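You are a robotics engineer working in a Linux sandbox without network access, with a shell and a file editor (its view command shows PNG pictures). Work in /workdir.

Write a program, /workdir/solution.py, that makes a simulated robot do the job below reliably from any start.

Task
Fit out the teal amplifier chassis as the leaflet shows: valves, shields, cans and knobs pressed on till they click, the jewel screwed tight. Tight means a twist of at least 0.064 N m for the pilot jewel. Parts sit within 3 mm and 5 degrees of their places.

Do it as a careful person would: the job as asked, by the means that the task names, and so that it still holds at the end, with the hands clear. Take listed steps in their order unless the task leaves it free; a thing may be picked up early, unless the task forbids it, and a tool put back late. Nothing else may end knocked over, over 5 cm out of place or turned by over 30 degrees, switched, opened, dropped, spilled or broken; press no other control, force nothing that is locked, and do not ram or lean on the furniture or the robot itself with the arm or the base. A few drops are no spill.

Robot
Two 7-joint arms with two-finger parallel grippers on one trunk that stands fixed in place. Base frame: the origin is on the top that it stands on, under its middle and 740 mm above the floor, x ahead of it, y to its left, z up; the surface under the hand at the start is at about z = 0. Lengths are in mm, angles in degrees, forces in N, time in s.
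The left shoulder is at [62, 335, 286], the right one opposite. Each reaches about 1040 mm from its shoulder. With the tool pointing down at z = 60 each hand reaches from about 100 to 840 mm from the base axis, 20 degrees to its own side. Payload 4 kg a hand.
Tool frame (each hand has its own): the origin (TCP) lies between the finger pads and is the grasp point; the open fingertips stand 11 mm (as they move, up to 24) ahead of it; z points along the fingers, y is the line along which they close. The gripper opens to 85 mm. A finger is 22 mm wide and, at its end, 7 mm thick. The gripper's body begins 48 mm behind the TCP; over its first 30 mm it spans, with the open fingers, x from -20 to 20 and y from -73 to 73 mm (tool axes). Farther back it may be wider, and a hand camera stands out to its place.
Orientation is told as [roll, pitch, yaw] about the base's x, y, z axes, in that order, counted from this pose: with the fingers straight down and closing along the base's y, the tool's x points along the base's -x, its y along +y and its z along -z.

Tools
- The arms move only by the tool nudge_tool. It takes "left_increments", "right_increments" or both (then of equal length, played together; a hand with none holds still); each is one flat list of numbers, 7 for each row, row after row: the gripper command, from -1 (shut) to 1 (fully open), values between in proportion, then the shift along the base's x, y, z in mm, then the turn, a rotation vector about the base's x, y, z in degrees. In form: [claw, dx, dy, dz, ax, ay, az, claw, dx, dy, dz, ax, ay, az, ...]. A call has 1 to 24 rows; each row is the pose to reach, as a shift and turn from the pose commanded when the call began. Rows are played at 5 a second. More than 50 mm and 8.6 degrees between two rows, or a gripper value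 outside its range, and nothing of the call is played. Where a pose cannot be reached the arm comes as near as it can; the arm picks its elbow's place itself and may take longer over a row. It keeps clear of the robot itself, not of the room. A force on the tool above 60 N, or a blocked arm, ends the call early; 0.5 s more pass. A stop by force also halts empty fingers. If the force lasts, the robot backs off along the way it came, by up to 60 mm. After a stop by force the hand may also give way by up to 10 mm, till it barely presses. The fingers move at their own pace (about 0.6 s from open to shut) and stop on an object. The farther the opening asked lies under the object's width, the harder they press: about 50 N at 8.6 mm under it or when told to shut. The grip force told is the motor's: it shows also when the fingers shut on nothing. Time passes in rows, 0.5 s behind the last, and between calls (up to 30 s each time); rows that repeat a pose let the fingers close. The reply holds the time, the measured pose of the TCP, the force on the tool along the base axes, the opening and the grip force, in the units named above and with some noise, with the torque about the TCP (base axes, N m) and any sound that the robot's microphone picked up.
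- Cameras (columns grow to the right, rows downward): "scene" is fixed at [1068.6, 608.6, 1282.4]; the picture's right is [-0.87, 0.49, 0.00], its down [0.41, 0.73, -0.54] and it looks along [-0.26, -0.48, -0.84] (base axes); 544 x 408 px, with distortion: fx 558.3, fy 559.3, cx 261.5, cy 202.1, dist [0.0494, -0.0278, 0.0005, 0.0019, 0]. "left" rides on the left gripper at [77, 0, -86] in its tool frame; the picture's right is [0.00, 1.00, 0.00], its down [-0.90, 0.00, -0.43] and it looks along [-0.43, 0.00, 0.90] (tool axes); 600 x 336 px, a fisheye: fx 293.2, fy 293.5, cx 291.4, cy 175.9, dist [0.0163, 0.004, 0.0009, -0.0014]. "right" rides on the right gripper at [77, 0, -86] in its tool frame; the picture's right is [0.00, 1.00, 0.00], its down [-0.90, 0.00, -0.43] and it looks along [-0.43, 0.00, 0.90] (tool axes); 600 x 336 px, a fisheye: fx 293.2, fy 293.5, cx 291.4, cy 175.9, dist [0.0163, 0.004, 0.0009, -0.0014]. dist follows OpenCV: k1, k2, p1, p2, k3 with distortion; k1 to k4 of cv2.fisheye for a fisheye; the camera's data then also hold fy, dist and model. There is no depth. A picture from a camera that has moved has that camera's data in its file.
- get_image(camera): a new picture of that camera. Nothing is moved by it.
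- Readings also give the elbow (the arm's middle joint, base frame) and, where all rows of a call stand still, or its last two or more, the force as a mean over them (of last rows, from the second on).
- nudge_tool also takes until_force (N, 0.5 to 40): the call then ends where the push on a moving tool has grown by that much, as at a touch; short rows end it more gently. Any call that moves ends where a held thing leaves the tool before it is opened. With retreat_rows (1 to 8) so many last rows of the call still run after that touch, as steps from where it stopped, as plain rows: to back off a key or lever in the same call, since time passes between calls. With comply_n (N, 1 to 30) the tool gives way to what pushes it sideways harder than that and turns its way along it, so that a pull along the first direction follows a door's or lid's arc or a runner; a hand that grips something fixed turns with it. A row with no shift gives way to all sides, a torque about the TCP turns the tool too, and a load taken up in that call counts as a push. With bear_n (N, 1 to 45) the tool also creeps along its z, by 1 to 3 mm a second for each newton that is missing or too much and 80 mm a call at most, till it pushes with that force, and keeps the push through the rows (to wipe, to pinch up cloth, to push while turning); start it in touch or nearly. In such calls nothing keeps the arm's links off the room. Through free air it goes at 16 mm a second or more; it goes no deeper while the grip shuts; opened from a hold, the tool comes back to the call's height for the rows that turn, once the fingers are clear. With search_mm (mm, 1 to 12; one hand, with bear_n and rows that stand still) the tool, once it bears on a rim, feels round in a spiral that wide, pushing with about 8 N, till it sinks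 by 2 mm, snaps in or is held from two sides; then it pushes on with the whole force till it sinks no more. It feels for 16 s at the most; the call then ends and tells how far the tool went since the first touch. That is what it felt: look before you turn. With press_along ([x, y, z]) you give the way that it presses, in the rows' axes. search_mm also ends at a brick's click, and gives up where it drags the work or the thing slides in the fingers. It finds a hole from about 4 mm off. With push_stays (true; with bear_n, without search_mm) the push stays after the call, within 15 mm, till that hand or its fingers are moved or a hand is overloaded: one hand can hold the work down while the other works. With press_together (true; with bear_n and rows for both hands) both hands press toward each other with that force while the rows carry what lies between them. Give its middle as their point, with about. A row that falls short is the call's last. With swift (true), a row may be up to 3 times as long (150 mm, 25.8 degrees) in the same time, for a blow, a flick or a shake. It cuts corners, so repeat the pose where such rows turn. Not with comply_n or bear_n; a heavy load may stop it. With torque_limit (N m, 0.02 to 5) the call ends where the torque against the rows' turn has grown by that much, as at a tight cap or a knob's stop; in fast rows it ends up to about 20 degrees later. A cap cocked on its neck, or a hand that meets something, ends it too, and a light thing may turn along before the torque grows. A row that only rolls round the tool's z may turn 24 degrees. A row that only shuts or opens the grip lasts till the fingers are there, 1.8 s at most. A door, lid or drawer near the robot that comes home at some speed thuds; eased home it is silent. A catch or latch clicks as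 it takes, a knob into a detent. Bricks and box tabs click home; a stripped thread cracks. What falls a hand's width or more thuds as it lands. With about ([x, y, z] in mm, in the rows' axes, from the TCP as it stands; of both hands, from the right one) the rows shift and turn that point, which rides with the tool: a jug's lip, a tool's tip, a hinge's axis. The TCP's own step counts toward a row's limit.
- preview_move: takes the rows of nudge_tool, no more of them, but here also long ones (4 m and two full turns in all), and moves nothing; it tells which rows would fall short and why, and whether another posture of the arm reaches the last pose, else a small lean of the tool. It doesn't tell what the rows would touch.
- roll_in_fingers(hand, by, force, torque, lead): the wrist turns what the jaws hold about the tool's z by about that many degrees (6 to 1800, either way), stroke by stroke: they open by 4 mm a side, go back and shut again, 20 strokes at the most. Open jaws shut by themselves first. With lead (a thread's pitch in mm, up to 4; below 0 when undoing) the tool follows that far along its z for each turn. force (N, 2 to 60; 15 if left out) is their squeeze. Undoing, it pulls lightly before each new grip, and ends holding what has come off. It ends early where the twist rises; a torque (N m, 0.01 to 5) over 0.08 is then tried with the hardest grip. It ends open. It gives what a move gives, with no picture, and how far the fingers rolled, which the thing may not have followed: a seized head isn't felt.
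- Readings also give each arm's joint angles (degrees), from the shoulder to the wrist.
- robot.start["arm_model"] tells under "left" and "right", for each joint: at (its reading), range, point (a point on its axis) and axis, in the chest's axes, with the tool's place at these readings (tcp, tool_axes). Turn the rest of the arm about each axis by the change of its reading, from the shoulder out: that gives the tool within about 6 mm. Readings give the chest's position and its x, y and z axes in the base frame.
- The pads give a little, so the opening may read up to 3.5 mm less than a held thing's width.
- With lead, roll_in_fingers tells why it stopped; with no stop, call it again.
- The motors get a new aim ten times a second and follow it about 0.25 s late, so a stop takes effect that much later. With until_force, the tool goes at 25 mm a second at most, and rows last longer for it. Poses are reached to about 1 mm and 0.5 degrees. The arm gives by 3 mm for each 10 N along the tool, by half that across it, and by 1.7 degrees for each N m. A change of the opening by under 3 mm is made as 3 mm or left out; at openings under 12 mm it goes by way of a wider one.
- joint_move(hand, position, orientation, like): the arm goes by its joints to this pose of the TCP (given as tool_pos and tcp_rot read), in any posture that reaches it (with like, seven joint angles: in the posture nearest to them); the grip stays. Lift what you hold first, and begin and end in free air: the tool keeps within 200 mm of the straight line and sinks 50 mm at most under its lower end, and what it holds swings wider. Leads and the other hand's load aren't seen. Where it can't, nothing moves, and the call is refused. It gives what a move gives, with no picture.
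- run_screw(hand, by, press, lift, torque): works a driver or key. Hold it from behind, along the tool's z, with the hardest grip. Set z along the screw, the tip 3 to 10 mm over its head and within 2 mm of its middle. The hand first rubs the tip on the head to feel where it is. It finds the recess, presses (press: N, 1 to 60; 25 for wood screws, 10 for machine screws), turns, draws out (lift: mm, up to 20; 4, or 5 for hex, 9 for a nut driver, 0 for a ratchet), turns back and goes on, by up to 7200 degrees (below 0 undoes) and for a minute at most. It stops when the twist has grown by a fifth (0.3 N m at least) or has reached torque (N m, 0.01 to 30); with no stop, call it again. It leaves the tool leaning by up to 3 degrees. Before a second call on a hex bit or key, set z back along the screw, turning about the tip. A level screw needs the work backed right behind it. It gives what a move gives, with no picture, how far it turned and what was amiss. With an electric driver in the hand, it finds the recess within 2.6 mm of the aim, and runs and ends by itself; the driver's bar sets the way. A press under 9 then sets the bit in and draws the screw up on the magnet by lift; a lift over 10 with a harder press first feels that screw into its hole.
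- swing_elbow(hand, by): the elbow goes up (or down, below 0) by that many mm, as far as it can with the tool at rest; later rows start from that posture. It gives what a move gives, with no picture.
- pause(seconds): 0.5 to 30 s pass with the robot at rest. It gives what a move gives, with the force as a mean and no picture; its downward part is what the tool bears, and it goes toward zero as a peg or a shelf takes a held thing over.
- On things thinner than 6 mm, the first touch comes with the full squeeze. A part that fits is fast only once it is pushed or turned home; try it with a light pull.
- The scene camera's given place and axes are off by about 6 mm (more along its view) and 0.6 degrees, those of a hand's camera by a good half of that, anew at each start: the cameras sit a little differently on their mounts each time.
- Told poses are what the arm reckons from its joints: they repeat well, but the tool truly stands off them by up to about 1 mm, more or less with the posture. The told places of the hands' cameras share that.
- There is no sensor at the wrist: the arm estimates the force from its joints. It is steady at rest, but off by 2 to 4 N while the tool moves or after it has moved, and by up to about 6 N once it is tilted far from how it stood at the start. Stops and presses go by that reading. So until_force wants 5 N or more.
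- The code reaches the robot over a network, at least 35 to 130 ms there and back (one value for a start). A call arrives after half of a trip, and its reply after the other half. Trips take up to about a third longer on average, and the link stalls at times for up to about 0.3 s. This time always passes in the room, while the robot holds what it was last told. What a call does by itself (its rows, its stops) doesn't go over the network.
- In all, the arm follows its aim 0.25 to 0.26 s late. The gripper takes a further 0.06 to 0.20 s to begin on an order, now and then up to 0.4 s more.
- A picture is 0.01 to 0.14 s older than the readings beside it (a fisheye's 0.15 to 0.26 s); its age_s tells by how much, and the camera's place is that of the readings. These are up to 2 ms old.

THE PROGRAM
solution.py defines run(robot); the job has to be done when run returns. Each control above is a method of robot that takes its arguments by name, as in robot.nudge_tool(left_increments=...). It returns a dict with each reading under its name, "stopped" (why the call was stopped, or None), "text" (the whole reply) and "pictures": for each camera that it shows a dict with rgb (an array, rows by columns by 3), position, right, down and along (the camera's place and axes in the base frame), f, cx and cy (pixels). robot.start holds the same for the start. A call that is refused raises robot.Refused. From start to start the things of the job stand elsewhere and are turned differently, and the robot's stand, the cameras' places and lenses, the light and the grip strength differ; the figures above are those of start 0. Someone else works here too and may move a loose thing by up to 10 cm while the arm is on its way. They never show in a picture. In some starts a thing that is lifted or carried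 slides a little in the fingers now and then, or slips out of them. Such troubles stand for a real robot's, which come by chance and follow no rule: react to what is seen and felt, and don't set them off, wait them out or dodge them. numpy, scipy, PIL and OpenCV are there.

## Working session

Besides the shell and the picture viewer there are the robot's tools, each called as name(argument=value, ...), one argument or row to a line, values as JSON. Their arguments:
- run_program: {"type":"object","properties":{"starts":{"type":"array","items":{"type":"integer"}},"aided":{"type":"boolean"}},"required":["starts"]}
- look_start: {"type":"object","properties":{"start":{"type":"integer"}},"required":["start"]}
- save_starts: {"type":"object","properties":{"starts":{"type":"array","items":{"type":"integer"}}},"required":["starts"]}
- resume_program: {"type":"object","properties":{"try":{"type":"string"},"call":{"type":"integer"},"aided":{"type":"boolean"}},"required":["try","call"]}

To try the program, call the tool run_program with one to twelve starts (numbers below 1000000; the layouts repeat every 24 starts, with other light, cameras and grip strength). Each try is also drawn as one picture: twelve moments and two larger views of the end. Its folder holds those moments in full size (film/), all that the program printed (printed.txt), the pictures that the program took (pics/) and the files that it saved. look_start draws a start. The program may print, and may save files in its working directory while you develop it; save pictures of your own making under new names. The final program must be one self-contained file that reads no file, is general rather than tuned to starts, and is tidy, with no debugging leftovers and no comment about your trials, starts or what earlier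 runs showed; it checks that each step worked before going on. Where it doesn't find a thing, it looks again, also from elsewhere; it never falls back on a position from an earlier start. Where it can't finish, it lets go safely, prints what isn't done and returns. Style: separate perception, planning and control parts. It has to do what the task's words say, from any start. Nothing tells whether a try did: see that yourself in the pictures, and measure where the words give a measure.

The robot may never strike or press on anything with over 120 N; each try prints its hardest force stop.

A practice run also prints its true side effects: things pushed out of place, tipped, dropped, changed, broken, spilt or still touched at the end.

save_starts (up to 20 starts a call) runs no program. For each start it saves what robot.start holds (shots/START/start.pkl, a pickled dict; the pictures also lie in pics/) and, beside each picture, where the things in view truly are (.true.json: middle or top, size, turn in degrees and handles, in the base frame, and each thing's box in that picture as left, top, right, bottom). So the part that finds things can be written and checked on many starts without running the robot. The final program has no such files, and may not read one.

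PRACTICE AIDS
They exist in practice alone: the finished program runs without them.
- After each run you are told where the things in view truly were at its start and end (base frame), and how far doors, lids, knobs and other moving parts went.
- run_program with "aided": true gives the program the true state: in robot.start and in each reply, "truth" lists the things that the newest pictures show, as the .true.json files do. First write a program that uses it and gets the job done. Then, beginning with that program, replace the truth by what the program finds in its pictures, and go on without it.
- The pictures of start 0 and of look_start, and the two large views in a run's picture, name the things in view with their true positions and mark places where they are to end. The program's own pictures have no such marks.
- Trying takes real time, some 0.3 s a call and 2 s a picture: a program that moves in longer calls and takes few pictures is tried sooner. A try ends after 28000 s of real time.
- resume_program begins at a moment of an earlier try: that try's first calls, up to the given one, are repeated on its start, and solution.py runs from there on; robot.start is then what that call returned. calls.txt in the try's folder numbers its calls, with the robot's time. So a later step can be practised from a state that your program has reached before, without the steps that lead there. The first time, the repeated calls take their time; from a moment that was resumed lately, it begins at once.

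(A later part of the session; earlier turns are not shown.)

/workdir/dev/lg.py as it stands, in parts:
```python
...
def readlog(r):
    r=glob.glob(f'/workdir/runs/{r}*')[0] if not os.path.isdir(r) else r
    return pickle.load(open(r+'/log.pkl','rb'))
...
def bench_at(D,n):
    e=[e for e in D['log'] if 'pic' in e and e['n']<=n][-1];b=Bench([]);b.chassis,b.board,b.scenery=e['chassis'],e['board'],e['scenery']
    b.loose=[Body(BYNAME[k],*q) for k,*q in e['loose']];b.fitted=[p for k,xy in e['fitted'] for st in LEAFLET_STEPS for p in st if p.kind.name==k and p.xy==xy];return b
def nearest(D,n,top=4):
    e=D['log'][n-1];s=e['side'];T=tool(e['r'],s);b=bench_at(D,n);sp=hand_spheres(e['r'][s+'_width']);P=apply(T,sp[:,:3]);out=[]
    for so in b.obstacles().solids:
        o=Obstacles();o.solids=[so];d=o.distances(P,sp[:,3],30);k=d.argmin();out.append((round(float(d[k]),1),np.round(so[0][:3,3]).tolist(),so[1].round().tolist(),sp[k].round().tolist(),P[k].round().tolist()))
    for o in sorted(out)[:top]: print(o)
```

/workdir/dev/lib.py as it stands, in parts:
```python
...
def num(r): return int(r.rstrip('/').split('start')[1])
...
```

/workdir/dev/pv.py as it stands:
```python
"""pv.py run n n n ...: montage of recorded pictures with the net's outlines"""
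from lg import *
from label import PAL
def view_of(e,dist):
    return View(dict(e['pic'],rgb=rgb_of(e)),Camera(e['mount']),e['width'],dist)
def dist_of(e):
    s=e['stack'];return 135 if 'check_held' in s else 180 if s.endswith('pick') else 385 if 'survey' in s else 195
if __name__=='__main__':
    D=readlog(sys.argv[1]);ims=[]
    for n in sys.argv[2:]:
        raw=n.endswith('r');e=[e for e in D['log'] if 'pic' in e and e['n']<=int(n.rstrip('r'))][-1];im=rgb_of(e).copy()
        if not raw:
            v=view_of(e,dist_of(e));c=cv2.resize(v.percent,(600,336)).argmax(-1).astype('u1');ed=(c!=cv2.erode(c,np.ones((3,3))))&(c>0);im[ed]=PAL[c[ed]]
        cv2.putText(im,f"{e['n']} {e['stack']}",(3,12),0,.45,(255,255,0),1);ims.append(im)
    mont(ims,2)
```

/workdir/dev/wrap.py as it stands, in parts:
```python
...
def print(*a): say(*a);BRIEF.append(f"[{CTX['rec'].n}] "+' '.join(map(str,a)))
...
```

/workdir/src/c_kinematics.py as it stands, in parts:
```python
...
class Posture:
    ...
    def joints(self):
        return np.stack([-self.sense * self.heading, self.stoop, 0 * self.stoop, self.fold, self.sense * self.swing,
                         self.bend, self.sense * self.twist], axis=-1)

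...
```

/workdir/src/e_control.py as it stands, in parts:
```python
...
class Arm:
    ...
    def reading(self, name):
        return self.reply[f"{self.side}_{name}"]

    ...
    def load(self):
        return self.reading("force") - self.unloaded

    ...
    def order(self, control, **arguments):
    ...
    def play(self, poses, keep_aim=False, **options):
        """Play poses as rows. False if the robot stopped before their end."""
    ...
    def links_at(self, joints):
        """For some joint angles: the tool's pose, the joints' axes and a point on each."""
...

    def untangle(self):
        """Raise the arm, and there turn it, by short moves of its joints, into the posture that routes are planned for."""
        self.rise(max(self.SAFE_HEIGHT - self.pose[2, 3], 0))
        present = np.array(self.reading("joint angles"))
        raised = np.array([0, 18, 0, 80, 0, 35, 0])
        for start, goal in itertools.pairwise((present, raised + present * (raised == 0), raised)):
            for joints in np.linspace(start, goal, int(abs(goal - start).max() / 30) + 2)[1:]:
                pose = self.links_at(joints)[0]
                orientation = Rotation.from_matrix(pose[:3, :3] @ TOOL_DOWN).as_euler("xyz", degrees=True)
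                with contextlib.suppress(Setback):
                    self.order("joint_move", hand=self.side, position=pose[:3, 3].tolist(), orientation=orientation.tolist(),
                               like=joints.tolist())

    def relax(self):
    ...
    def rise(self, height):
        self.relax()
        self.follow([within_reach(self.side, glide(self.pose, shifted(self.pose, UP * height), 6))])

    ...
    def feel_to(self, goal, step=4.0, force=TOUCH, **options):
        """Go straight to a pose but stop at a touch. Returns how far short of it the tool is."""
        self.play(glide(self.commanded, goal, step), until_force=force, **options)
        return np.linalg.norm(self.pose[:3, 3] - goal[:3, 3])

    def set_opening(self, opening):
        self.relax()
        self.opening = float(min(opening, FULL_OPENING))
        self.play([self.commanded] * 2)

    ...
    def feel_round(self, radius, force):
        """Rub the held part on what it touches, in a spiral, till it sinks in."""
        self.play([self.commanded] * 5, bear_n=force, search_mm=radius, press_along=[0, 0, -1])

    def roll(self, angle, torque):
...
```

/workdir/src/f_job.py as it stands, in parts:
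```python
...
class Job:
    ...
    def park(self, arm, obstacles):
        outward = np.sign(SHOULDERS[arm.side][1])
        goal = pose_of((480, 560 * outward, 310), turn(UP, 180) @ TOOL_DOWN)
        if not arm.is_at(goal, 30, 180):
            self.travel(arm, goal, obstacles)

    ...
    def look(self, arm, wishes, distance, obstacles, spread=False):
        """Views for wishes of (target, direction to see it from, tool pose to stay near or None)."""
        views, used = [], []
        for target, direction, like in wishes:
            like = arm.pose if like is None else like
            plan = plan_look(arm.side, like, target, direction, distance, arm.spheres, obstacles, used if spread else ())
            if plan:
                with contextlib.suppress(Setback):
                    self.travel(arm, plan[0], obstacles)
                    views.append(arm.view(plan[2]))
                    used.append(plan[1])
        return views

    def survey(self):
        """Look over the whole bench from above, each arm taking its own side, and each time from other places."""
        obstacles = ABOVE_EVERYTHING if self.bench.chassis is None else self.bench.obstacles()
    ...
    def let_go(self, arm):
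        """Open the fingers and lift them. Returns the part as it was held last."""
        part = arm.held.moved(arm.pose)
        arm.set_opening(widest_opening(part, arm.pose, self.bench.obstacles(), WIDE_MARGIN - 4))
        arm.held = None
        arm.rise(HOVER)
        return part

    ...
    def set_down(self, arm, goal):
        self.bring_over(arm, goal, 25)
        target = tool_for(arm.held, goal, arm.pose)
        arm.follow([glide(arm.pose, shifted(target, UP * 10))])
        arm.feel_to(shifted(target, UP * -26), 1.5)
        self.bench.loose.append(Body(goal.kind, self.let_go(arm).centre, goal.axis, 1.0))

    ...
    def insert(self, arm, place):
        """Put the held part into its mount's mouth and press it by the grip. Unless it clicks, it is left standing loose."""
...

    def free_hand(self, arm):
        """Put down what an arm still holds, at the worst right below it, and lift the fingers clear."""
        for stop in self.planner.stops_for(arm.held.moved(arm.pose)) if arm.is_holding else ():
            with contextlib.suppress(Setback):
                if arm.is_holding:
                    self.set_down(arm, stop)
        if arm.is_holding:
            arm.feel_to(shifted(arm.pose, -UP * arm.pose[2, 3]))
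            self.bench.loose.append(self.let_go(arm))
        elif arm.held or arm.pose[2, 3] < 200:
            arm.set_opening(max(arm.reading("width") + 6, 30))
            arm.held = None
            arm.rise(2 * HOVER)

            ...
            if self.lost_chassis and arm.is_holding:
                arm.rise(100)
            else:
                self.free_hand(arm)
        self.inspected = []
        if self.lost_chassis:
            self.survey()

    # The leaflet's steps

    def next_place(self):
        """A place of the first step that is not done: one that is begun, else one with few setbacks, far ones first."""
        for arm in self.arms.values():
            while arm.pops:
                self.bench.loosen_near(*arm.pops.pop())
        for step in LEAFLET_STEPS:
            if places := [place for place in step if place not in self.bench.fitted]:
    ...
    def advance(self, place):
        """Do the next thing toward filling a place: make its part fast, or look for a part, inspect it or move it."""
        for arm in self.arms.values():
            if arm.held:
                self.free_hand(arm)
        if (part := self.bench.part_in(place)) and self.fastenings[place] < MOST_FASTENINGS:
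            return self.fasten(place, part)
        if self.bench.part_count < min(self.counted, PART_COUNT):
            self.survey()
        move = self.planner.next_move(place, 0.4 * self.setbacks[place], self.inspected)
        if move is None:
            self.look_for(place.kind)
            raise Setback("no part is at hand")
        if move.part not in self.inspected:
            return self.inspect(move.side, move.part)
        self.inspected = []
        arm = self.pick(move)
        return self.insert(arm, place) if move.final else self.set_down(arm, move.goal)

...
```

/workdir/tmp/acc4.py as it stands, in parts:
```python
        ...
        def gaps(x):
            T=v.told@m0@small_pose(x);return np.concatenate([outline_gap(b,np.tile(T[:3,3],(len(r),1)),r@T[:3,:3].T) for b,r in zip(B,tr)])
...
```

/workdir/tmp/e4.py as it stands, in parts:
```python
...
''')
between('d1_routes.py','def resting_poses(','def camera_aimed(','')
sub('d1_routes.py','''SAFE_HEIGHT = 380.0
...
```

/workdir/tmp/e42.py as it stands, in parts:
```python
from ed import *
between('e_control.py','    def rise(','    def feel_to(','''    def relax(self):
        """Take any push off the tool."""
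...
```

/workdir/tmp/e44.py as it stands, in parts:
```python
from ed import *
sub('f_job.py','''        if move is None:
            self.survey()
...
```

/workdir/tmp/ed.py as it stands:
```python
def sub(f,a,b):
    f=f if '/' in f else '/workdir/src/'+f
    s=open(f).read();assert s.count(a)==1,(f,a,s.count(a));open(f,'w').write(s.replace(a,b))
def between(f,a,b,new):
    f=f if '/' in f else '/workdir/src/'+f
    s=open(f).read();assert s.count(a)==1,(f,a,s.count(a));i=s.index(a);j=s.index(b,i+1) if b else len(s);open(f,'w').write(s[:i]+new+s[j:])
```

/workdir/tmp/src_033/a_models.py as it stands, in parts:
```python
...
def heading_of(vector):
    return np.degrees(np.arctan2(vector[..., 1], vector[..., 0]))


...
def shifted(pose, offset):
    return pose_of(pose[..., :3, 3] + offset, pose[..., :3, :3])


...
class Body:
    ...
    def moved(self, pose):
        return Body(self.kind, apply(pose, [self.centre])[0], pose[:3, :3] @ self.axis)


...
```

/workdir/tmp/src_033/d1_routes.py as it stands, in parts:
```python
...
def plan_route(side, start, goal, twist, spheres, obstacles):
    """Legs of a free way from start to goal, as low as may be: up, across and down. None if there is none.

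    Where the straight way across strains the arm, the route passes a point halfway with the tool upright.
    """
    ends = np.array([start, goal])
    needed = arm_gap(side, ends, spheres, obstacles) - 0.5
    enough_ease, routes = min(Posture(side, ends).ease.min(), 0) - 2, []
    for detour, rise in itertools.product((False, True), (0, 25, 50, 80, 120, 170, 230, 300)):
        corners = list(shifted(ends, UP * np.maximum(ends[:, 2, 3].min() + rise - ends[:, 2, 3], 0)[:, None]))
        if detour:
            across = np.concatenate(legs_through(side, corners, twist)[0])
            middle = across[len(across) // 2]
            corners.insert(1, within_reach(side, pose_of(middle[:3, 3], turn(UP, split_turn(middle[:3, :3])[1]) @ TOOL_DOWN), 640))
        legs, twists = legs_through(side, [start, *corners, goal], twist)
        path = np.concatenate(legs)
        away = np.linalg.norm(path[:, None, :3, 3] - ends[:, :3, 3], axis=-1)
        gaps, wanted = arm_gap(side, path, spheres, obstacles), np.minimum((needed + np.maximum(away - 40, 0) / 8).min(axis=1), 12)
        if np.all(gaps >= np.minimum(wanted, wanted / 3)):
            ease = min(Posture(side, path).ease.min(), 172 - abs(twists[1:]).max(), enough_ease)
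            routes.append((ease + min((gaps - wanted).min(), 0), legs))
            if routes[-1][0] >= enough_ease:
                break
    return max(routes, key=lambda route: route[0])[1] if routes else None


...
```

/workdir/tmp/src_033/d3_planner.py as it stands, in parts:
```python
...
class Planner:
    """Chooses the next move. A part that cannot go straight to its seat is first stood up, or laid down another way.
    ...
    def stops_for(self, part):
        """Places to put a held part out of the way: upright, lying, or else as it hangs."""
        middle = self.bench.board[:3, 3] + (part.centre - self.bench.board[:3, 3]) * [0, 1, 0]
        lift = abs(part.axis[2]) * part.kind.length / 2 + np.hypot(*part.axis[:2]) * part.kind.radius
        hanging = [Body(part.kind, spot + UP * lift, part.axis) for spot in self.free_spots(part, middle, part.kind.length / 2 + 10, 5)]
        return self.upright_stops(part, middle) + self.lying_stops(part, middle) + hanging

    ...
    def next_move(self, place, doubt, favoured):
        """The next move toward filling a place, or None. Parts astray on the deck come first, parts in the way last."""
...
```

```bash
cd /workdir && cp -r src tmp/src_043 && cat > tmp/e50.py <<'E'
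from ed import *
sub('e_control.py','''            for joints in np.linspace(start, goal, int(abs(goal - start).max() / 30) + 2)[1:]:
                pose = self.links_at(joints)[0]
                orientation = Rotation.from_matrix(pose[:3, :3] @ TOOL_DOWN).as_euler("xyz", degrees=True)
                with contextlib.suppress(Setback):
                    self.order("joint_move", hand=self.side, position=pose[:3, 3].tolist(), orientation=orientation.tolist(),
                               like=joints.tolist())
''','''            for joints in np.linspace(start, goal, int(abs(goal - start).max() / 30) + 2)[1:]:
                self.move_joints(self.links_at(joints)[0], joints)
''')
sub('e_control.py','''    def untangle(self):''','''    def move_joints(self, pose, joints):
        orientation = Rotation.from_matrix(pose[:3, :3] @ TOOL_DOWN).as_euler("xyz", degrees=True)
        with contextlib.suppress(Setback):
            self.order("joint_move", hand=self.side, position=pose[:3, 3].tolist(), orientation=orientation.tolist(),
                       like=np.asarray(joints).tolist())

    def untangle(self):''')
sub('e_control.py','''        """Rub the held part on what it touches, in a spiral, till it sinks in."""
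        self.play([self.commanded] * 5, bear_n=force, search_mm=radius, press_along=[0, 0, -1])
''','''        """Rub the held part on what it touches, in a spiral, till it sinks in. The tool ends relaxed, even if it doesn't."""
        self.play([self.commanded] * 5, bear_n=force, search_mm=radius, press_along=[0, 0, -1])
        if "now the measured one" not in str(self.reply["stopped"]):
            self.move_joints(self.pose, self.reading("joint angles"))
''')
sub('d1_routes.py','''            routes.append((ease + min((gaps - wanted).min(), 0), legs))
''','''            scraping = max(-gaps[len(legs[0]) - 1:-len(legs[-1])].min(), 0)
            routes.append((ease + min((gaps - wanted).min(), 0) - 20 * scraping, legs))
''')
between('f_job.py','    def free_hand(self, arm):','    # The leaflet\'s steps','''    def put_down(self, arm):
        """Let go of the held part on whatever is right below it."""
        arm.feel_to(shifted(arm.pose, -UP * arm.pose[2, 3]))
        self.bench.loose.append(self.let_go(arm))

    def put_away(self, arm):
        """Set the held part down at the first place on the board that its grip allows."""
        for stop in self.planner.stops_for(arm.held.moved(arm.pose)):
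            try:
                return self.set_down(arm, stop)
            except Setback:
                if self.lost_chassis or not arm.is_holding:
                    raise
        return self.put_down(arm)

    def clear_hand(self, arm):
        """Open and lift an empty hand that is down at the work or has lost its part."""
        if not arm.is_holding and (arm.held or arm.pose[2, 3] < 200):
            arm.set_opening(max(arm.reading("width") + 6, 30))
            arm.held = None
            arm.rise(2 * HOVER)

    def recover(self):
        """After a setback: lift the hands clear, and look for the chassis if it may have moved."""
        self.inspected = []
        for arm in self.arms.values():
            self.clear_hand(arm)
            if self.lost_chassis and arm.is_holding:
                arm.rise(100)
        if self.lost_chassis:
            self.survey()

''')
sub('f_job.py','''            if arm.held:
                self.free_hand(arm)
''','''            if arm.held:
                return self.put_away(arm)
''')
sub('f_job.py','''            with contextlib.suppress(Setback):
                self.free_hand(arm)
                self.park(arm,''','''            with contextlib.suppress(Setback):
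                if arm.is_holding:
                    self.put_away(arm)
            with contextlib.suppress(Setback):
                if arm.is_holding:
                    self.put_down(arm)
                self.clear_hand(arm)
                self.park(arm,''')
E
cd tmp && python3 e50.py && cd .. && cat src/c_kinematics.py && cat src/b1_camera.py src/b2_network.py
```

```text
# ======================================================================================
# Planning
# ======================================================================================

SHOULDERS = {"left": np.array([61.0, 333.0, 286.0]), "right": np.array([61.0, -333.0, 286.0])}
UPPER_ARM, FOREARM, WRIST_TO_TCP = 421.0, 314.3, 309.5
LONGEST_REACH = 728.0


class Posture:
    """The elbow-up posture of an arm for one tool pose or many.

    `least_bend` is what is left of the wrist's bend wherever the elbow swings; at zero the wrist may turn inside out.
    """

    def __init__(self, side, poses):
        z = poses[..., :3, 2]
        self.wrist = poses[..., :3, 3] - WRIST_TO_TCP * z
        span = self.wrist - SHOULDERS[side]
        self.reach = np.linalg.norm(span, axis=-1)
        along = np.clip((UPPER_ARM ** 2 - FOREARM ** 2 + self.reach ** 2) / (2 * self.reach), 0, UPPER_ARM)
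        level = unit(np.cross(UP, span))
        self.elbow = (SHOULDERS[side] + along[..., None] * unit(span)
                      + np.sqrt(UPPER_ARM ** 2 - along ** 2)[..., None] * np.cross(unit(span), level))
        forearm = unit(self.wrist - self.elbow)
        hinge = unit(np.cross(forearm, z))
        back = -poses[..., :3, 1]
        self.stoop = np.degrees(np.arcsin(dot(self.elbow - SHOULDERS[side], np.cross(level, UP)) / UPPER_ARM))
        self.sense = np.sign(SHOULDERS[side][1])
        self.ahead, self.across, self.heading = span[..., 0], -self.sense * poses[..., 1, 3], heading_of(span)
        self.fold = angle_between(self.elbow - SHOULDERS[side], forearm)
        self.swing = np.degrees(np.arctan2(dot(np.cross(level, hinge), forearm), dot(level, hinge)))
        self.bend = angle_between(forearm, z)
        self.least_bend = angle_between(span, z) - angle_between(span, forearm)
        self.twist = np.degrees(np.arctan2(dot(np.cross(hinge, back), z), dot(hinge, back)))

    @property
    def joints(self):
        return np.stack([-self.sense * self.heading, self.stoop, 0 * self.stoop, self.fold, self.sense * self.swing,
                         self.bend, self.sense * self.twist], axis=-1)

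    @property
    def ease(self):
        """Distance from the nearest limit, in degrees or thirds of a centimetre; below 0 is out of reach."""
        return np.min([(LONGEST_REACH - self.reach) / 3, (self.ahead - 90) / 3, (330 - self.across) / 3, self.stoop - 14,
                       135 - self.fold, 113 - self.bend, self.least_bend - 8, 168 - abs(self.twist)], axis=0)


def hand_spheres(opening, held=None):
    """Spheres (x, y, z, radius) in the tool frame that fill the fingers, the rest of the hand and what it holds."""
    tip, half = tip_ahead(opening), opening / 2
    finger = [(x, half + y, tip - 0.5, 0.5) for x in (-10.5, 0, 10.5) for y in (0.5, 6.5)]
    finger += [(x, half + 3.5, tip - back, 3.5) for x in (-7.5, 0, 7.5) for back in (4, 11, 18, 26, 34)]
    finger += [(x, half + 9.5, tip - back, 3.5) for x in (-6, 6) for back in (11, 20, 30)]
    finger += [(x, half + 7, tip - 45, 7) for x in (-10, 10)] + [(x, half + 19, tip - 48, 7) for x in (-6, 6)]
    knuckle, rocker = np.array([half + 19, tip - 48]), np.array([50 + opening / 7.5, -66 - opening / 4])
    finger += [(x, *(knuckle + share * (rocker - knuckle)), 8 + 2 * share) for x in (-6, 6) for share in (0.25, 0.5, 0.75, 1)]
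    finger += [(x, (half + 7) * (1 - share) + 13 * share, (tip - 45) * (1 - share) - 80 * share, 7)
               for x in (-12, 12) for share in (0.25, 0.5)]
    rest = [(0, y, -69, 21) for y in (-20, 0, 20)] + [(0, y, -92, 21) for y in (-26, 26)]
    rest += [(0, 0, -z, 40) for z in (128, 160, 195)] + [(0, 0, -z, 47) for z in (235, 275, 310)]
    rest += [(-46, y, -z, 13) for y in (-9, 9) for z in (95, 116)] + [(52, 0, -118, 13)]
    rest += [(x, y, -z, 14) for y in (-6, 6) for x, z in ((73, 102), (84, 96), (80, 114), (91, 108))]
    rest += [(66, y, -157, 19) for y in (-30, 0, 30)]
    spheres = finger + [(x, -y, z, r) for x, y, z, r in finger] + [(x, y, z, r + 4) for x, y, z, r in rest]
    if held:
        radius, length = held.kind.radius, held.kind.length
        spheres += [(*centre, radius) for centre in held.at(np.linspace(0.6 * radius, length - 0.6 * radius, 7))]
    return np.array(spheres)


def is_open_above(poses, spheres, obstacles):
    """For each tool pose, whether nothing hangs over the hand, so that it can come and go straight from above."""
    return np.all([obstacles.gap(shifted(poses, UP * rise), spheres, 8) > rise / 40 for rise in range(40, 241, 40)], axis=0)


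def arm_gap(side, poses, spheres, obstacles, enough=15.0):
    """For each tool pose, the least distance of the hand's spheres and of the arm from the obstacles."""
    posture = Posture(side, poses)
    gaps = [obstacles.gap(poses, spheres, enough)]
    for end, radius in ((posture.wrist, 62), (SHOULDERS[side], 78)):
        limb = posture.elbow[..., None, :] + np.arange(0, 0.81, 0.1)[:, None] * (end - posture.elbow)[..., None, :]
        gaps.append(obstacles.distances(limb, radius, enough).min(axis=-1))
    return np.min(gaps, axis=0)


# ======================================================================================
# Perception
# ======================================================================================

def small_pose(values):
    """A pose from a shift and a rotation vector."""
    return pose_of(values[:3], Rotation.from_rotvec(values[3:], degrees=True).as_matrix())


class Fisheye:
    """The lens of a hand camera; points and rays are in the camera's axes."""

    def __init__(self, picture):
        self.focal = np.array([picture["f"], picture["fy"]])
        self.middle = np.array([picture["cx"], picture["cy"]])
        self.terms = np.append(picture["dist"][::-1], 1)

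    def project(self, points):
        off_axis = np.arctan2(np.linalg.norm(points[..., :2], axis=-1), points[..., 2])
        bent = off_axis * np.polyval(self.terms, off_axis ** 2)
        return unit(points[..., :2]) * bent[..., None] * self.focal + self.middle

    def rays(self, pixels):
        flat = (pixels - self.middle) / self.focal
        off_axis = bent = np.linalg.norm(flat, axis=-1, keepdims=True)
        for _ in range(5):
            off_axis = bent / np.polyval(self.terms, off_axis ** 2)
        return np.concatenate([unit(flat) * np.sin(off_axis), np.cos(off_axis)], axis=-1)


def finger_mask(lens, mount, opening, shape, load=None):
    """The pixels that the hand's own fingers may cover, and a load between them (in the tool's frame)."""
    tip, half = tip_ahead(opening), opening / 2
    blocks = ([(x, half + y, tip - back) for x in (-12, 12) for y, back in ((-0.5, -1), (8, -1), (15, 7), (-0.5, 39), (15, 39))],
              [(x, half + y, tip - back) for x in (-15, 15) for y, back in ((-1, 36), (16, 32), (30, 42), (32, 56), (0, 56))],
              [(x, y, z) for x in (-20, 20) for y, z in ((half - 1, tip - 38), (half + 12, tip - 38), (4, -70), (30, -70))],
              [(x, y, z) for x in (-12, 12) for y, z in ((half + 28, tip - 42), (half, tip - 50), (30, -80),
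                                                         (62 + opening / 7, -62 - opening / 5))])
    if load:
        corners = np.array(list(itertools.product((-1, 1), repeat=3)))
        blocks += (apply(load.frame, corners * np.add([load.kind.radius, load.kind.radius, load.kind.length / 2], 4)),)
    mask = np.zeros(shape, np.uint8)
    for block in blocks:
        for side in (1, -1):
            corners = apply(np.linalg.inv(CAMERA_IN_TOOL @ mount), np.array(block) * [1, side, 1])
            cv2.fillConvexPoly(mask, cv2.convexHull(np.round(lens.project(corners)).astype(np.int32)), 1)
    return cv2.dilate(mask, np.ones((5, 5))) > 0


# The network is a small U-net. A layer adds to its input ("same"), halves the picture ("down") or
# doubles it ("up"), and has so many filters, each of which is used in four quarter turns.
LAYERS = (("same", 8), ("down", 12), ("same", 12), ("down", 16), ("same", 16), ("down", 20), ("same", 20), ("same", 20),
          ("up", 16), ("same", 16), ("up", 12), ("same", 12), ("up", 8), ("same", 8), ("same", 8))
CLASSES = ("background",) + KINDS + ("leaflet", "cloth")


@functools.cache
def network_filters():
    """The filters and biases: of the first layer, of LAYERS, and of the four outputs from coarse to fine."""
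    widths = [8] + [width for _, width in LAYERS]
    shapes = [(4, 4, 3, 1, 8)] + [(3, 3, a, 4, b) for a, b in itertools.pairwise(widths)]
    shapes += [(1, 1, width, 4, len(CLASSES) + 3) for width in (20, 16, 12, 8)]
    data, offset, filters = lzma.decompress(base64.b85decode("".join(WEIGHTS.split()))), 0, []
    for shape in shapes:
        numbers = np.frombuffer(data, "<f4", 1 + shape[-1], offset)
        steps = np.frombuffer(data, np.int8, int(np.prod(shape)), offset + numbers.nbytes)
        offset += numbers.nbytes + steps.nbytes
        copies = [np.rot90(np.roll(steps.reshape(shape) * numbers[0], k, 3), k) for k in range(4)]
        filters.append((np.stack(copies, axis=-1).reshape(*shape[:2], -1, 4 * shape[-1]), np.repeat(numbers[1:], 4)))
    return filters


def convolve(maps, weights, bias, stride=1):
    padded = np.pad(maps, ((1, 1), (1, 1), (0, 0)))
    rows, columns = maps.shape[:2]
    result = np.tile(bias, (rows // stride, columns // stride, 1))
    for i, j in np.ndindex(weights.shape[:2]):
        result += padded[i:i + rows:stride, j:j + columns:stride] @ weights[i, j]
    return result


def read_out(fields):
    """Output fields, each in four quarter turns, as plain levels and, from the last two, the two parts of two arrows."""
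    fields = fields.reshape(*fields.shape[:-1], -1, 4)
    arrows = (fields[..., -2:, [0, 3]] - fields[..., -2:, [2, 1]]) / 2
    return np.concatenate([fields[..., :-2, :].mean(axis=-1), arrows[..., 0, :], arrows[..., 1, :]], axis=-1)


def segment(rgb):
    """For each cell of 2 x 2 pixels: the chance of each class, the way to its thing's middle and that thing's axis."""
    filters = network_filters()
    outputs = iter(filters[-4:])
    maps, skipped, total = convolve((np.sqrt(rgb / np.float32(255)) - 0.6) * 4, *filters[0], stride=2), [], 0
    for (step, _), layer in zip(LAYERS, filters[1:]):
        active = np.maximum(maps, 0)
        if step == "same":
            maps = maps + convolve(active, *layer)
        elif step == "down":
            skipped.append(maps)
            maps = convolve(cv2.resize(active, None, fx=0.5, fy=0.5), *layer)
        else:
            total = cv2.resize(total + active @ read_out(next(outputs)[0][0, 0]), None, fx=2, fy=2)
            maps = skipped.pop() + convolve(active, *layer).repeat(2, axis=0).repeat(2, axis=1)
    weights, bias = next(outputs)
    total += np.maximum(maps, 0) @ read_out(weights[0, 0]) + read_out(bias)
    odds = np.exp(total[..., :-5] - total[..., :-5].max(axis=-1, keepdims=True))
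    return odds / odds.sum(axis=-1, keepdims=True), total[..., -4:-2] * 8, total[..., [-2, -1, -5]]
```

```bash
cd /workdir && for a in "93 150 215" "95 620 720" "96 640 700" "101 610 670"; do set -- $a; echo "== $1"; awk -v a=$2 -v b=$3 '{n=substr($1,2)+0; if(n>=a&&n<=b) print}' runs/043_start$1/trace.txt | cut -c1-200; done
```

```text
== 93
[171 t367]   UNTANGLE right [61.0, -52.0, 81.0, 117.0, 25.0, 73.0, 42.0] 146
[180 t386]   survey 16 0
[187 t404] rectifier valve: no part is at hand
[187 t404]   RECOVER []
[196 t422] PICK left power valve [525.0, 219.0, 59.0] err [-0.2, -0.5, -1.5] tilt 0/0 sure 3.7 lean 0 grip 0 merit 13.1 -> SEAT
[205 t441]   held err [0.6, 0.5, 0.2] tilt 0/0 
[205 t441]   refit True [0.1, 0.0] 90.0
[207 t444]   held err [0.1, 0.8, -0.6] tilt 0/0 
== 95
[648 t1314]   survey 17 10
[658 t1338] capacitor can: no part is at hand
[658 t1338]   RECOVER [('left', None, 'heard: snap')]
[666 t1352] PICK right capacitor can [499.0, -405.0, 16.0] err [1.1, 1.1, -0.2] tilt 90/91 sure 3.7 lean 0 grip 90 merit 5.3 -> ('LIE', [701.0, -261.0, 28.0])
[674 t1370]   held err [1.6, 0.3, 0.2] tilt 90/90 
[686 t1395] PICK left capacitor can [701.0, -260.0, 28.0] err [1.8, -1.3, -0.3] tilt 90/91 sure 3.5 lean 60 grip 30 merit 9.9 -> SEAT
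[692 t1407] capacitor can: something is in the fingers' way
[692 t1407]   RECOVER []
[700 t1418] PICK left capacitor can [701.0, -260.0, 28.0] err [1.6, -1.2, -0.3] tilt 90/91 sure 3.5 lean 60 grip 30 merit 10.3 -> SEAT
[710 t1438]   held err [-0.1, -0.3, -1.0] tilt 0/1 
[710 t1438]   refit True [-0.1, -0.0] 65.8
[712 t1442]   held err [0.1, 0.0, -1.3] tilt 0/1 
== 96
[665 t1364]   survey 17 10
[671 t1378] capacitor can: no part is at hand
[671 t1378]   RECOVER []
[682 t1401] PICK left capacitor can [511.0, -178.0, 28.0] err [-0.2, -1.0, -0.3] tilt 90/91 sure 3.5 lean 30 grip 60 merit 12.2 -> SEAT
[694 t1429]   held err [-0.7, -0.9, 0.2] tilt 0/0 
[694 t1429]   refit True [-0.1, 0.0] 13.4
[696 t1433]   held err [-0.4, -0.3, 0.1] tilt 0/1 
== 101
[632 t1240]   survey 16 8
[641 t1265] valve shield: no part is at hand
[641 t1265]   RECOVER [('left', None, 'heard: snap'), ('right', None, 'heard: snap')]
[649 t1282] PICK left valve shield [721.0, 253.0, 25.0] err [-0.3, 1.0, 0.5] tilt 90/90 sure 2.2 lean 0 grip 90 merit 6.2 -> ('LIE', [775.0, 83.0, 26.0])
[659 t1305]   held err [0.5, -1.3, 0.6] tilt 90/90 
[670 t1328] PICK left valve shield [777.0, 87.0, 25.0] err [-0.6, 1.5, 0.5] tilt 90/90 sure 2.1 lean 30 grip 60 merit 9.9 -> SEAT
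```

```bash
cd /workdir/dev && cat lib.py | head -40; cat > ../tmp/np.py <<'E'
import sys;sys.path.insert(0,'/workdir/dev')
from lg import *
for run,n,kind in (('043_start95',650,CAN),('043_start96',667,CAN),('043_start101',634,SHIELD),('043_start93',182,RECTIFIER)):
    D=readlog(run);P=[e for e in D['log'] if 'pic' in e and e['n']>n-2][:1];e=P[0];b=bench_at(D,e['n'])
    print(run,e['n'],e['stack'])
    for q in b.loose:
        if q.kind in PART_KINDS: print('   ',q.kind.name,q.centre.round(1),round(q.tilt),round(q.sureness,1),q.evidence)
    print('   truth',[(t['name'][:7],t['centre'],t['tilt']) for t in e['r']['truth'] if t['name']==kind.name])
    pl=Planner(b);place=[p for st in LEAFLET_STEPS for p in st if p.kind is kind and p not in b.fitted][0]
    m=pl.next_move(place,0,[]);print('  move',m and (m.side,m.part.centre.round(),m.merit))
E
python3 ../tmp/np.py; for a in "93 100 171" "95 560 648" "96 590 665" "101 560 632"; do set -- $a; echo "== $1"; awk -v a=$2 -v b=$3 '{n=substr($1,2)+0; if(n>=a&&n<=b) print}' ../runs/043_start$1/trace.txt | tail -7 | cut -c1-200; done
```

```text
import glob,sys,pickle,os,time
for _f in sorted(glob.glob('/workdir/src/*.py')): exec(compile(open(_f).read(),_f,'exec'))
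def mont(ims,c,out='/workdir/tmp/a.png'):
    h=max(i.shape[0] for i in ims);w=max(i.shape[1] for i in ims)
    M=np.zeros(((len(ims)+c-1)//c*h,c*w,3),np.uint8)
    for k,i in enumerate(ims): M[k//c*h:k//c*h+i.shape[0],k%c*w:k%c*w+i.shape[1]]=i
    cv2.imwrite(out,M[...,::-1])
def told(p):
    return pose_of(p['position'],Rotation.from_matrix(np.column_stack([p['right'],p['down'],p['along']])).as_matrix())
def to_cam(T,P): return (np.asarray(P,float)-T[:3,3])@T[:3,:3]
LENS=Fisheye(dict(f=293.2,fy=293.5,cx=291.4,cy=175.9,dist=np.array([0.0163,0.004,0.0009,-0.0014])))
def proj(T,P): return LENS.project(to_cam(T,P))
def num(r): return int(r.rstrip('/').split('start')[1])
BYNAME={k.name:k for k in KINDS}
def hd(a,t=90): return np.array([np.cos(np.radians(a))*np.sin(np.radians(t)),np.sin(np.radians(a))*np.sin(np.radians(t)),np.cos(np.radians(t))])
043_start95 654 look_for>inspect>look
    control knob [619.7 300.1  22. ] 0 13.8 632
    control knob [703.5 356.   22. ] 0 11.4 575
    control knob [ 580. -369.   22.] 0 10.5 454
    capacitor can [ 498.3 -405.5   15.8] 90 9.5 466
    control knob [ 814.8 -228.8   10. ] 0 8.6 294
    pilot jewel [ 799.5 -298.6   23. ] 0 7.6 257
    valve shield [ 328.5 -429.4   81.4] 79 0.2 88
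   truth [('capacit', [602.0, -41.0, 88.0], 0), ('capacit', [498.0, -406.0, 16.0], 91)]
  move ('right', array([ 498., -406.,   16.]), np.float64(5.01175584756394))
043_start96 667 look_for>inspect>look
    control knob [498.  264.4  22. ] 0 12.8 606
    control knob [690.3 369.6  12. ] 90 5.1 365
    control knob [ 728.7 -293.6   22. ] 0 11.0 537
    pilot jewel [ 617.7 -262.4   23. ] 0 11.0 433
    capacitor can [ 512.2 -178.    27.8] 90 10.1 578
    control knob [ 751.5 -435.    12. ] 90 3.0 212
    control knob [ 729.  -427.1   29.2] 19 1.5 54
   truth [('capacit', [511.0, -177.0, 28.0], 91), ('capacit', [511.0, 3.0, 88.0], 0)]
  move ('left', array([ 512., -178.,   28.]), np.float64(11.041500939592794))
043_start101 636 look_for>inspect>look
    capacitor can [ 734.6 -306.2   27.7] 90 12.0 601
    control knob [565.  340.1  22. ] 0 11.1 471
    pilot jewel [ 652. -392.   11.] 0 10.5 449
    capacitor can [ 566.1 -310.2   27.8] 90 10.4 637
    control knob [ 713.1 -400.1   10. ] 0 9.5 410
    control knob [749.2 320.   22. ] 0 10.0 422
    control knob [ 817.  -337.3   10. ] 0 9.2 296
    valve shield [721.2 252.9  23.1] 91 4.7 443
   truth [('valve s', [607.0, -71.0, 88.0], 0), ('valve s', [721.0, 252.0, 25.0], 90), ('valve s', [605.0, -9.0, 88.0], 0)]
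  move ('left', array([721., 253.,  23.]), np.float64(6.223243088693666))
043_start93 183 look_for>inspect>look
    pilot jewel [ 692.7 -280.5   23. ] 0 13.8 547
    capacitor can [ 553.3 -348.5   27.7] 90 10.1 677
    small valve [713.4 278.8  22. ] 90 9.7 624
    control knob [689.5 187.3  22. ] 0 10.9 548
    small valve [690.3 233.2  19.8] 89 10.5 557
    valve shield [511.2 355.3  19.2] 106 8.8 564
    control knob [751.5 323.1  22. ] 0 10.6 517
    small valve [573.6 256.8  19.3] 93 7.1 530
    power valve [525.1 220.2  58.5] 0 10.3 575
    valve shield [ 706.6 -421.8   25.5] 90 1.6 534
    control knob [ 568.5 -272.3   22. ] 0 10.6 462
    valve shield [683.7 377.4  13.5] 90 4.3 512
    control knob [ 812.6 -264.7   15.6] 35 7.3 292
    capacitor can [ 425.8 -370.6   15.8] 90 10.0 505
    rectifier valve [ 774.9 -341.5   28. ] 90 7.3 443
    power valve [ 706.4 -461.3   18.5] 90 7.4 335
   truth [('rectifi', [774.0, -342.0, 28.0], 91)]
  move ('right', array([ 775., -341.,   28.]), np.float64(9.887940898472877))
== 93
[104 t232] PICK right rectifier valve [773.0, -368.0, 28.0] err [0.3, -0.4, -0.0] tilt 90/91 sure 3.6 lean 30 grip 60 merit 9.9 -> SEAT
[112 t250] rectifier valve: the part slipped out
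[112 t250]   RECOVER []
[171 t367]   UNTANGLE right [61.0, -52.0, 81.0, 117.0, 25.0, 73.0, 42.0] 146
== 95
[568 t1144]   pushes 3 [-71.8,-4.6,58.1]@15/4 [-71.6,-4.1,56.9]@23/6S [-71.6,-4.0,57.0]@2/2S
[578 t1167] PICK right capacitor can [487.0, -411.0, 16.0] err [1.2, 0.5, -0.2] tilt 90/91 sure 3.7 lean 33 grip 60 merit 3.4 -> SEAT
[590 t1196] capacitor can: the part slipped out
[590 t1196]   RECOVER [('left', None, 'heard: snap')]
[648 t1314]   survey 17 10
== 96
[590 t1200] PICK left capacitor can [499.0, -175.0, 28.0] err [-0.6, -2.0, -0.2] tilt 90/91 sure 3.5 lean 30 grip 60 merit 10.8 -> SEAT
[601 t1228] capacitor can: the part slipped out
[601 t1228]   RECOVER []
[665 t1364]   survey 17 10
== 101
[574 t1126]   pushes 2 [62.4,2.9,57.1]@11/3 [62.0,5.0,55.9]@24/8S
[632 t1240]   survey 16 8
```

```bash
cd /workdir && for a in "94 595 645" "96 765 815" "96 935 975" "101 325 375"; do set -- $a; echo "== $1"; awk -v a=$2 -v b=$3 '{n=substr($1,2)+0; if(n>=a&&n<=b) print}' runs/043_start$1/trace.txt | grep -v "RECOVER\|refit\|held" | cut -c1-200; done; grep -B1 "fingers' way" runs/043_start98/trace.txt | cut -c1-200; cd dev; python3 lg.py 043_start95 688 692 | cut -c1-250; python3 -c "
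from lg import *
for r,n in (('043_start95',691),('043_start101',336),):
    D=readlog(r);print(r);nearest(D,n,3)"
```

```text
== 94
[606 t1222] PICK right control knob [456.0, -12.0, 22.0] err [1.1, -1.4, -0.0] tilt 0/0 sure 3.4 lean 15 grip 15 merit 13.2 -> SEAT
[609 t1226] control knob: the part is not where it was
[621 t1257] control knob: the part is not where it was
[632 t1285] PICK left control knob [480.0, -99.0, 22.0] err [1.5, -1.1, -0.0] tilt 0/0 sure 3.5 lean 15 grip 15 merit 12.8 -> SEAT
== 96
[773 t1564] PICK left control knob [497.0, 264.0, 22.0] err [-0.5, -1.7, 0.0] tilt 0/0 sure 3.5 lean 15 grip 15 merit 12.7 -> SEAT
[779 t1581] control knob: the part is not where it was
[790 t1607] control knob: the part is not where it was
[803 t1643] PICK left control knob [547.0, 253.0, 22.0] err [-0.3, -1.2, 0.0] tilt 0/0 sure 3.3 lean 0 grip 0 merit 13.0 -> SEAT
== 96
[943 t2021]   rolls 13 1055.0 [(63.0, 11), (2.0, 12)]
[951 t2041] control knob: the part is not where it was
[961 t2065] PICK left control knob [691.0, 370.0, 12.0] err [-0.0, -0.8, -0.0] tilt 90/93 sure 2.1 lean 30 grip 60 merit 6.4 -> ('UP', [680.0, 214.0, 22.0])
== 101
[326 t670]   pushes 3 [62.6,2.5,59.0]@13/2S [62.6,2.5,59.0]@13/2S [62.6,2.6,59.1]@0/1S
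[333 t686] PICK left small valve [642.0, 408.0, 10.0] err [0.2, 0.9, -0.0] tilt 90/90 sure 3.5 lean 15 grip 75 merit 4.3 -> ('LIE', [775.0, 143.0, 22.0])
[337 t694] small valve: something is in the fingers' way
[348 t715] PICK left small valve [641.0, 408.0, 10.0] err [-1.1, 0.7, -0.0] tilt 90/90 sure 3.7 lean 15 grip 75 merit 4.5 -> ('LIE', [775.0, 143.0, 22.0])
[352 t724] small valve: something is in the fingers' way
[360 t738] PICK left small valve [641.0, 408.0, 10.0] err [-1.0, 0.8, -0.0] tilt 90/90 sure 3.7 lean 0 grip 90 merit 0.9 -> ('LIE', [685.0, 353.0, 22.0])
[470 t943] PICK right valve shield [500.0, -287.0, 13.0] err [-0.4, 0.9, 0.5] tilt 90/90 sure 2.3 lean 15 grip 105 merit 5.1 -> ('LIE', [570.0, -106.0, 26.0])
[474 t953] valve shield: something is in the fingers' way
--
[488 t989] PICK right valve shield [500.0, -287.0, 13.0] err [0.0, 1.1, 0.5] tilt 90/90 sure 2.1 lean 15 grip 105 merit 4.9 -> ('LIE', [570.0, -106.0, 26.0])
[492 t1000] valve shield: something is in the fingers' way
--
[562 t1146] PICK right valve shield [500.0, -287.0, 13.0] err [0.0, 0.9, 0.5] tilt 90/90 sure 2.4 lean 15 grip 105 merit 5.1 -> ('LIE', [570.0, -106.0, 26.0])
[566 t1156] valve shield: something is in the fingers' way
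688 l travel t1400 [670.2, -251.8, 89.0] [17, 50, -166] rows 12 miss [-0.1, -0.0, 0.8] 0.1 model [665, 65, 41, -107] J [72, 73, 45, 53, 1, 28, -76] F [0, 0, 1] w 53.2  
689 l travel t1402 [670.3, -252.1, 88.2] [17, 50, -166]  J [64, 69, 22, 52, 38, 32, -96] F [0, 0, 2] w 53.2 {'hand': 'left', 'by': 36.28915682127962} 
690 l travel t1404 [668.2, -259.4, 82.8] [0, 60, 180] rows 5 miss [-0.6, 0.5, -0.6] 0.2 model [682, 74, 51, -105] J [69, 76, 29, 46, 42, 40, -97] F [0, -1, 2] w 53.2  
691 l PIC pick
692 l pick t1407 [669.6, -262.1, 42.6] [0, 60, 179] rows 12 miss [0.8, -2.2, 4.2] 0.2 model [687, 76, 50, -109] J [69, 81, 30, 43, 42, 40, -99] F [-1, -1, 1] w 53.2 {'until_force': 8.0} 
043_start95Traceback (most recent call last):
  File "<string>", line 4, in <module>
    D=readlog(r);print(r);nearest(D,n,3)
                          ~~~~~~~^^^^^^^
  File "/workdir/dev/lg.py", line 26, in nearest
    e=D['log'][n-1];s=e['side'];T=tool(e['r'],s);b=bench_at(D,n);sp=hand_spheres(e['r'][s+'_width']);P=apply(T,sp[:,:3]);out=[]
                                  ~~~~^^^^^^^^^^
  File "/workdir/dev/lg.py", line 3, in tool
    def tool(r,s): return pose_of(r[s+'_tool_pos'],Rotation.from_euler('xyz',r[s+'_tcp_rot'],degrees=True).as_matrix()@TOOL_DOWN)
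                                  ~^^^^^^^^^^^^^^^
KeyError: 'left_tool_pos'
```

```bash
cd /workdir/dev; python3 lg.py 043_start95 692 692 t | cut -c1-400;python3 lg.py 043_start101 335 337 t| cut -c1-300;python3 lg.py 043_start101 352 352 | cut -c1-300; python3 lg.py 043_start98 474 474 | cut -c1-300; python3 -c "
from lg import *
for r,n in (('043_start95',692),('043_start101',337),('043_start98',474)):
    D=readlog(r);print(r);nearest(D,n,3)"; python3 pv.py 043_start101 331 336 && cp ../tmp/a.png ../tmp/b.png; python3 pv.py 043_start98 468 473; python3 -c "
import cv2,numpy as np
a,b=cv2.imread('../tmp/a.png'),cv2.imread('../tmp/b.png');print(a.shape,b.shape);cv2.imwrite('../tmp/a.png',np.vstack([b,a]))"
```

```text
692 l pick t1407 [669.6, -262.1, 42.6] [0, 60, 179] rows 12 miss [0.8, -2.2, 4.2] 0.2 model [687, 76, 50, -109] J [69, 81, 30, 43, 42, 40, -99] F [-1, -1, 1] w 53.2 {'until_force': 8.0} 
    ["left joints allow a turn about the tool's z of: [280.0, -110.0]", 'the left forearm leant on something, up to 14 N']
335 l travel t691 [651.5, 409.6, 76.8] [0, 15, -170] rows 11 miss [1.2, 0.2, 0.4] 0.0 model [522, 2, 31, -5] J [10, 46, 28, 91, -34, 36, 24] F [2, 1, -2] w 25.7  
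    ["left joints allow a turn about the tool's z of: [220.0, -220.0]"]
336 l PIC pick
337 l pick t694 [649.2, 408.9, 37.5] [0, 15, -170] rows 12 miss [-1.1, -0.5, 6.1] 0.1 model [516, 2, 25, -5] J [8, 49, 25, 92, -36, 31, 26] F [0, 1, 1] w 25.7 {'until_force': 8.0} stopped in row 12 (left hand): the force on the tool changed by as much as was asked; the commanded pose now lies on the
    ["left joints allow a turn about the tool's z of: [230.0, -220.0]", "stopped in row 12 (left hand): the force on the tool changed by as much as was asked; the commanded pose now lies on the row's line, as far along as the tool got"]
352 l pick t724 [648.0, 408.7, 37.6] [0, 15, -169] rows 12 miss [-1.0, -0.6, 6.2] 0.3 model [515, 3, 25, -6] J [-18, 49, -17, 91, 29, 29, -27] F [0, 1, 2] w 25.1 {'until_force': 8.0} stopped in row 12 (left hand): the force on the tool changed by as much as was asked; the commanded pose now lies on 
474 r pick t953 [508.5, -299.7, 36.4] [0, -15, 124] rows 12 miss [0.6, 0.0, 4.8] 0.3 model [494, 16, 48, 41] J [-11, 46, -10, 96, -6, 47, -49] F [-2, 1, 4] w 31.6 {'until_force': 8.0} stopped in row 12 (right hand): the force on the tool changed by as much as was asked; the commanded pose now lies o
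043_start95
(8.8, [695.0, -260.0, 28.0], [16.0, 24.0], [-8.0, -30.0, 16.0, 4.0], [680.0, -232.0, 28.0])
(11.1, [642.0, 9.0, 6.0], [158.0, 379.0, 6.0], [-10.0, 33.0, 20.0, 0.0], [681.0, -295.0, 24.0])
(14.6, [601.0, -251.0, 18.0], [19.0, 6.0], [-46.0, -9.0, -95.0, 17.0], [564.0, -252.0, 50.0])
043_start101
(1.4, [640.0, 8.0, 6.0], [158.0, 379.0, 6.0], [-10.0, 19.0, 23.0, 0.0], [649.0, 389.0, 12.0])
(3.0, [639.0, 407.0, 10.0], [10.0, 24.0], [-10.0, -13.0, 23.0, 0.0], [643.0, 421.0, 12.0])
(7.8, [0.0, 0.0, -496.0], [2000.0, 2000.0, 500.0], [-10.0, 13.0, 23.0, 0.0], [648.0, 395.0, 12.0])
043_start98
(1.7, [690.0, 59.0, 6.0], [158.0, 379.0, 6.0], [10.0, -22.0, 23.0, 0.0], [530.0, -291.0, 12.0])
(1.8, [500.0, -287.0, 13.0], [13.0, 31.0], [0.0, 16.0, 23.0, 0.0], [492.0, -304.0, 14.0])
(4.1, [445.0, -295.0, 75.0], [14.0, 44.0, 22.0], [-6.0, 49.0, -62.0, 10.0], [473.0, -335.0, 97.0])
(336, 1200, 3) (336, 1200, 3)
```

View /workdir/tmp/a.png

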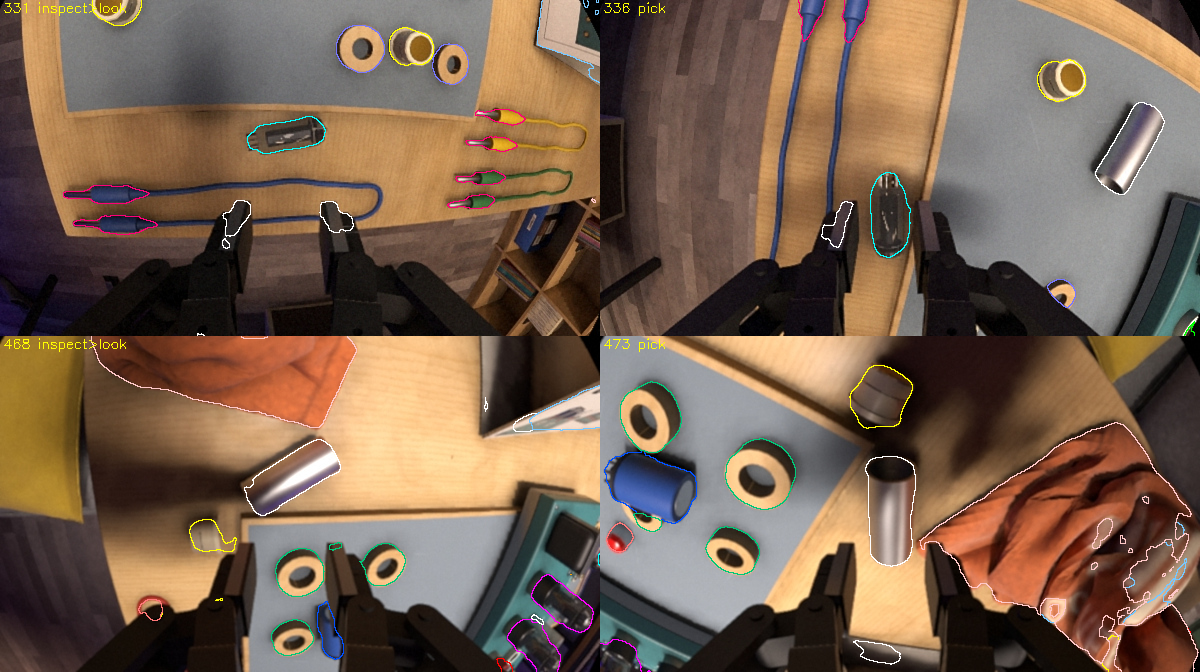

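```bash
cd /workdir/dev; cat > ../tmp/bd.py <<'E'
import sys;sys.path.insert(0,'/workdir/dev')
from lg import *
shift=pickle.load(open('/workdir/tmp/matshift.pkl','rb'))
for r in sorted(glob.glob('/workdir/runs/043*')+glob.glob('/workdir/runs/042*')):
    D=readlog(r);e=[e for e in D['log'] if 'pic' in e][-1];B=e['board'];n=num(r)%24
    P=[e for e in D['log'] if 'pic' in e and 'inspect' in e['stack']][0];tc=[t for t in P['r']['truth'] if 'chassis' in t['name']]
    print(r[-11:],(B[:2,3]-np.add((640,10),shift[n])).round(1),round(heading_of(B[:3,0]),2), (P['chassis'][:2,3]-tc[0]['centre'][:2]).round(1) if tc else '')
E
python3 ../tmp/bd.py; grep -n "158\|379\|mat" label.py | head
```

```text
042_start84 [1.8 0. ] -0.05 [ 1.3 -0.8]
042_start85 [-0.3  1. ] -0.07 [-0.5  1.1]
042_start86 [-0.4  0.3] -0.01 [ 0.3 -0.1]
042_start87 [-0.7 -1. ] 0.03 [-0.9 -0.4]
042_start88 [ 0.7 -0.6] -0.02 [ 0.2 -1.1]
042_start89 [0.2 1.5] -0.14 [0.  1.3]
43_start100 [-0.3  0.4] 0.09 [-0.8 -0.3]
43_start101 [-0.3 -1.8] -0.11 [-0.7 -0.2]
043_start90 [ 2.  -0.9] -0.03 [ 1.4 -1.3]
043_start91 [0.1 0.4] -0.09 [0.5 0.2]
043_start92 [ 0.1 -0.2] 0.03 [-0.9 -0.5]
043_start93 [ 0.6 -0.3] 0.02 [-0.5 -0.7]
043_start94 [ 0.3 -1.5] -0.0 [ 0.2 -1.3]
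043_start95 [ 1.5 -0.6] -0.06 [ 1. -0.]
043_start96 [ 0.9 -0.9] 0.11 [ 0.1 -1.5]
043_start97 [-0.2  0.3] 0.05 [-0.9 -0.1]
043_start98 [ 0.4 -1. ] -0.1 [ 0.5 -0.3]
043_start99 [ 1.  -0.4] -0.06 [ 0.7 -1.1]
25:def fixed_bodies(chassis,mat):
28:        for y in(-335,-260,260,335): B.append(standing(BIG_RING if y<0 or (x,y)==(-115,260) else SMALL_RING,[mat[0]+x,mat[1]+y,12]))
30:        B+=[Body(LEAD_PLUG,np.array([x-39.5+mat[0]-640,y+mat[1]-10,7.3]),np.array([1.,0,0])) for y in ys]
33:    return Rotation.from_rotvec(unit(np.cross(UP,d))*np.arccos(d[2])).as_matrix()
34:def render(T,rgb,bodies,chassis,mat,leaf,fingers,unsure=()):
38:    depth=np.minimum(depth,cast_box(inv@pose_of([*mat,5.5],np.eye(3)),(158,379,6),RAYS))
42:    q=to_cam(T,CLOTHP+[mat[0]-640,mat[1]-10,0]);q=q[unit(q)[:,2]>.2]
```

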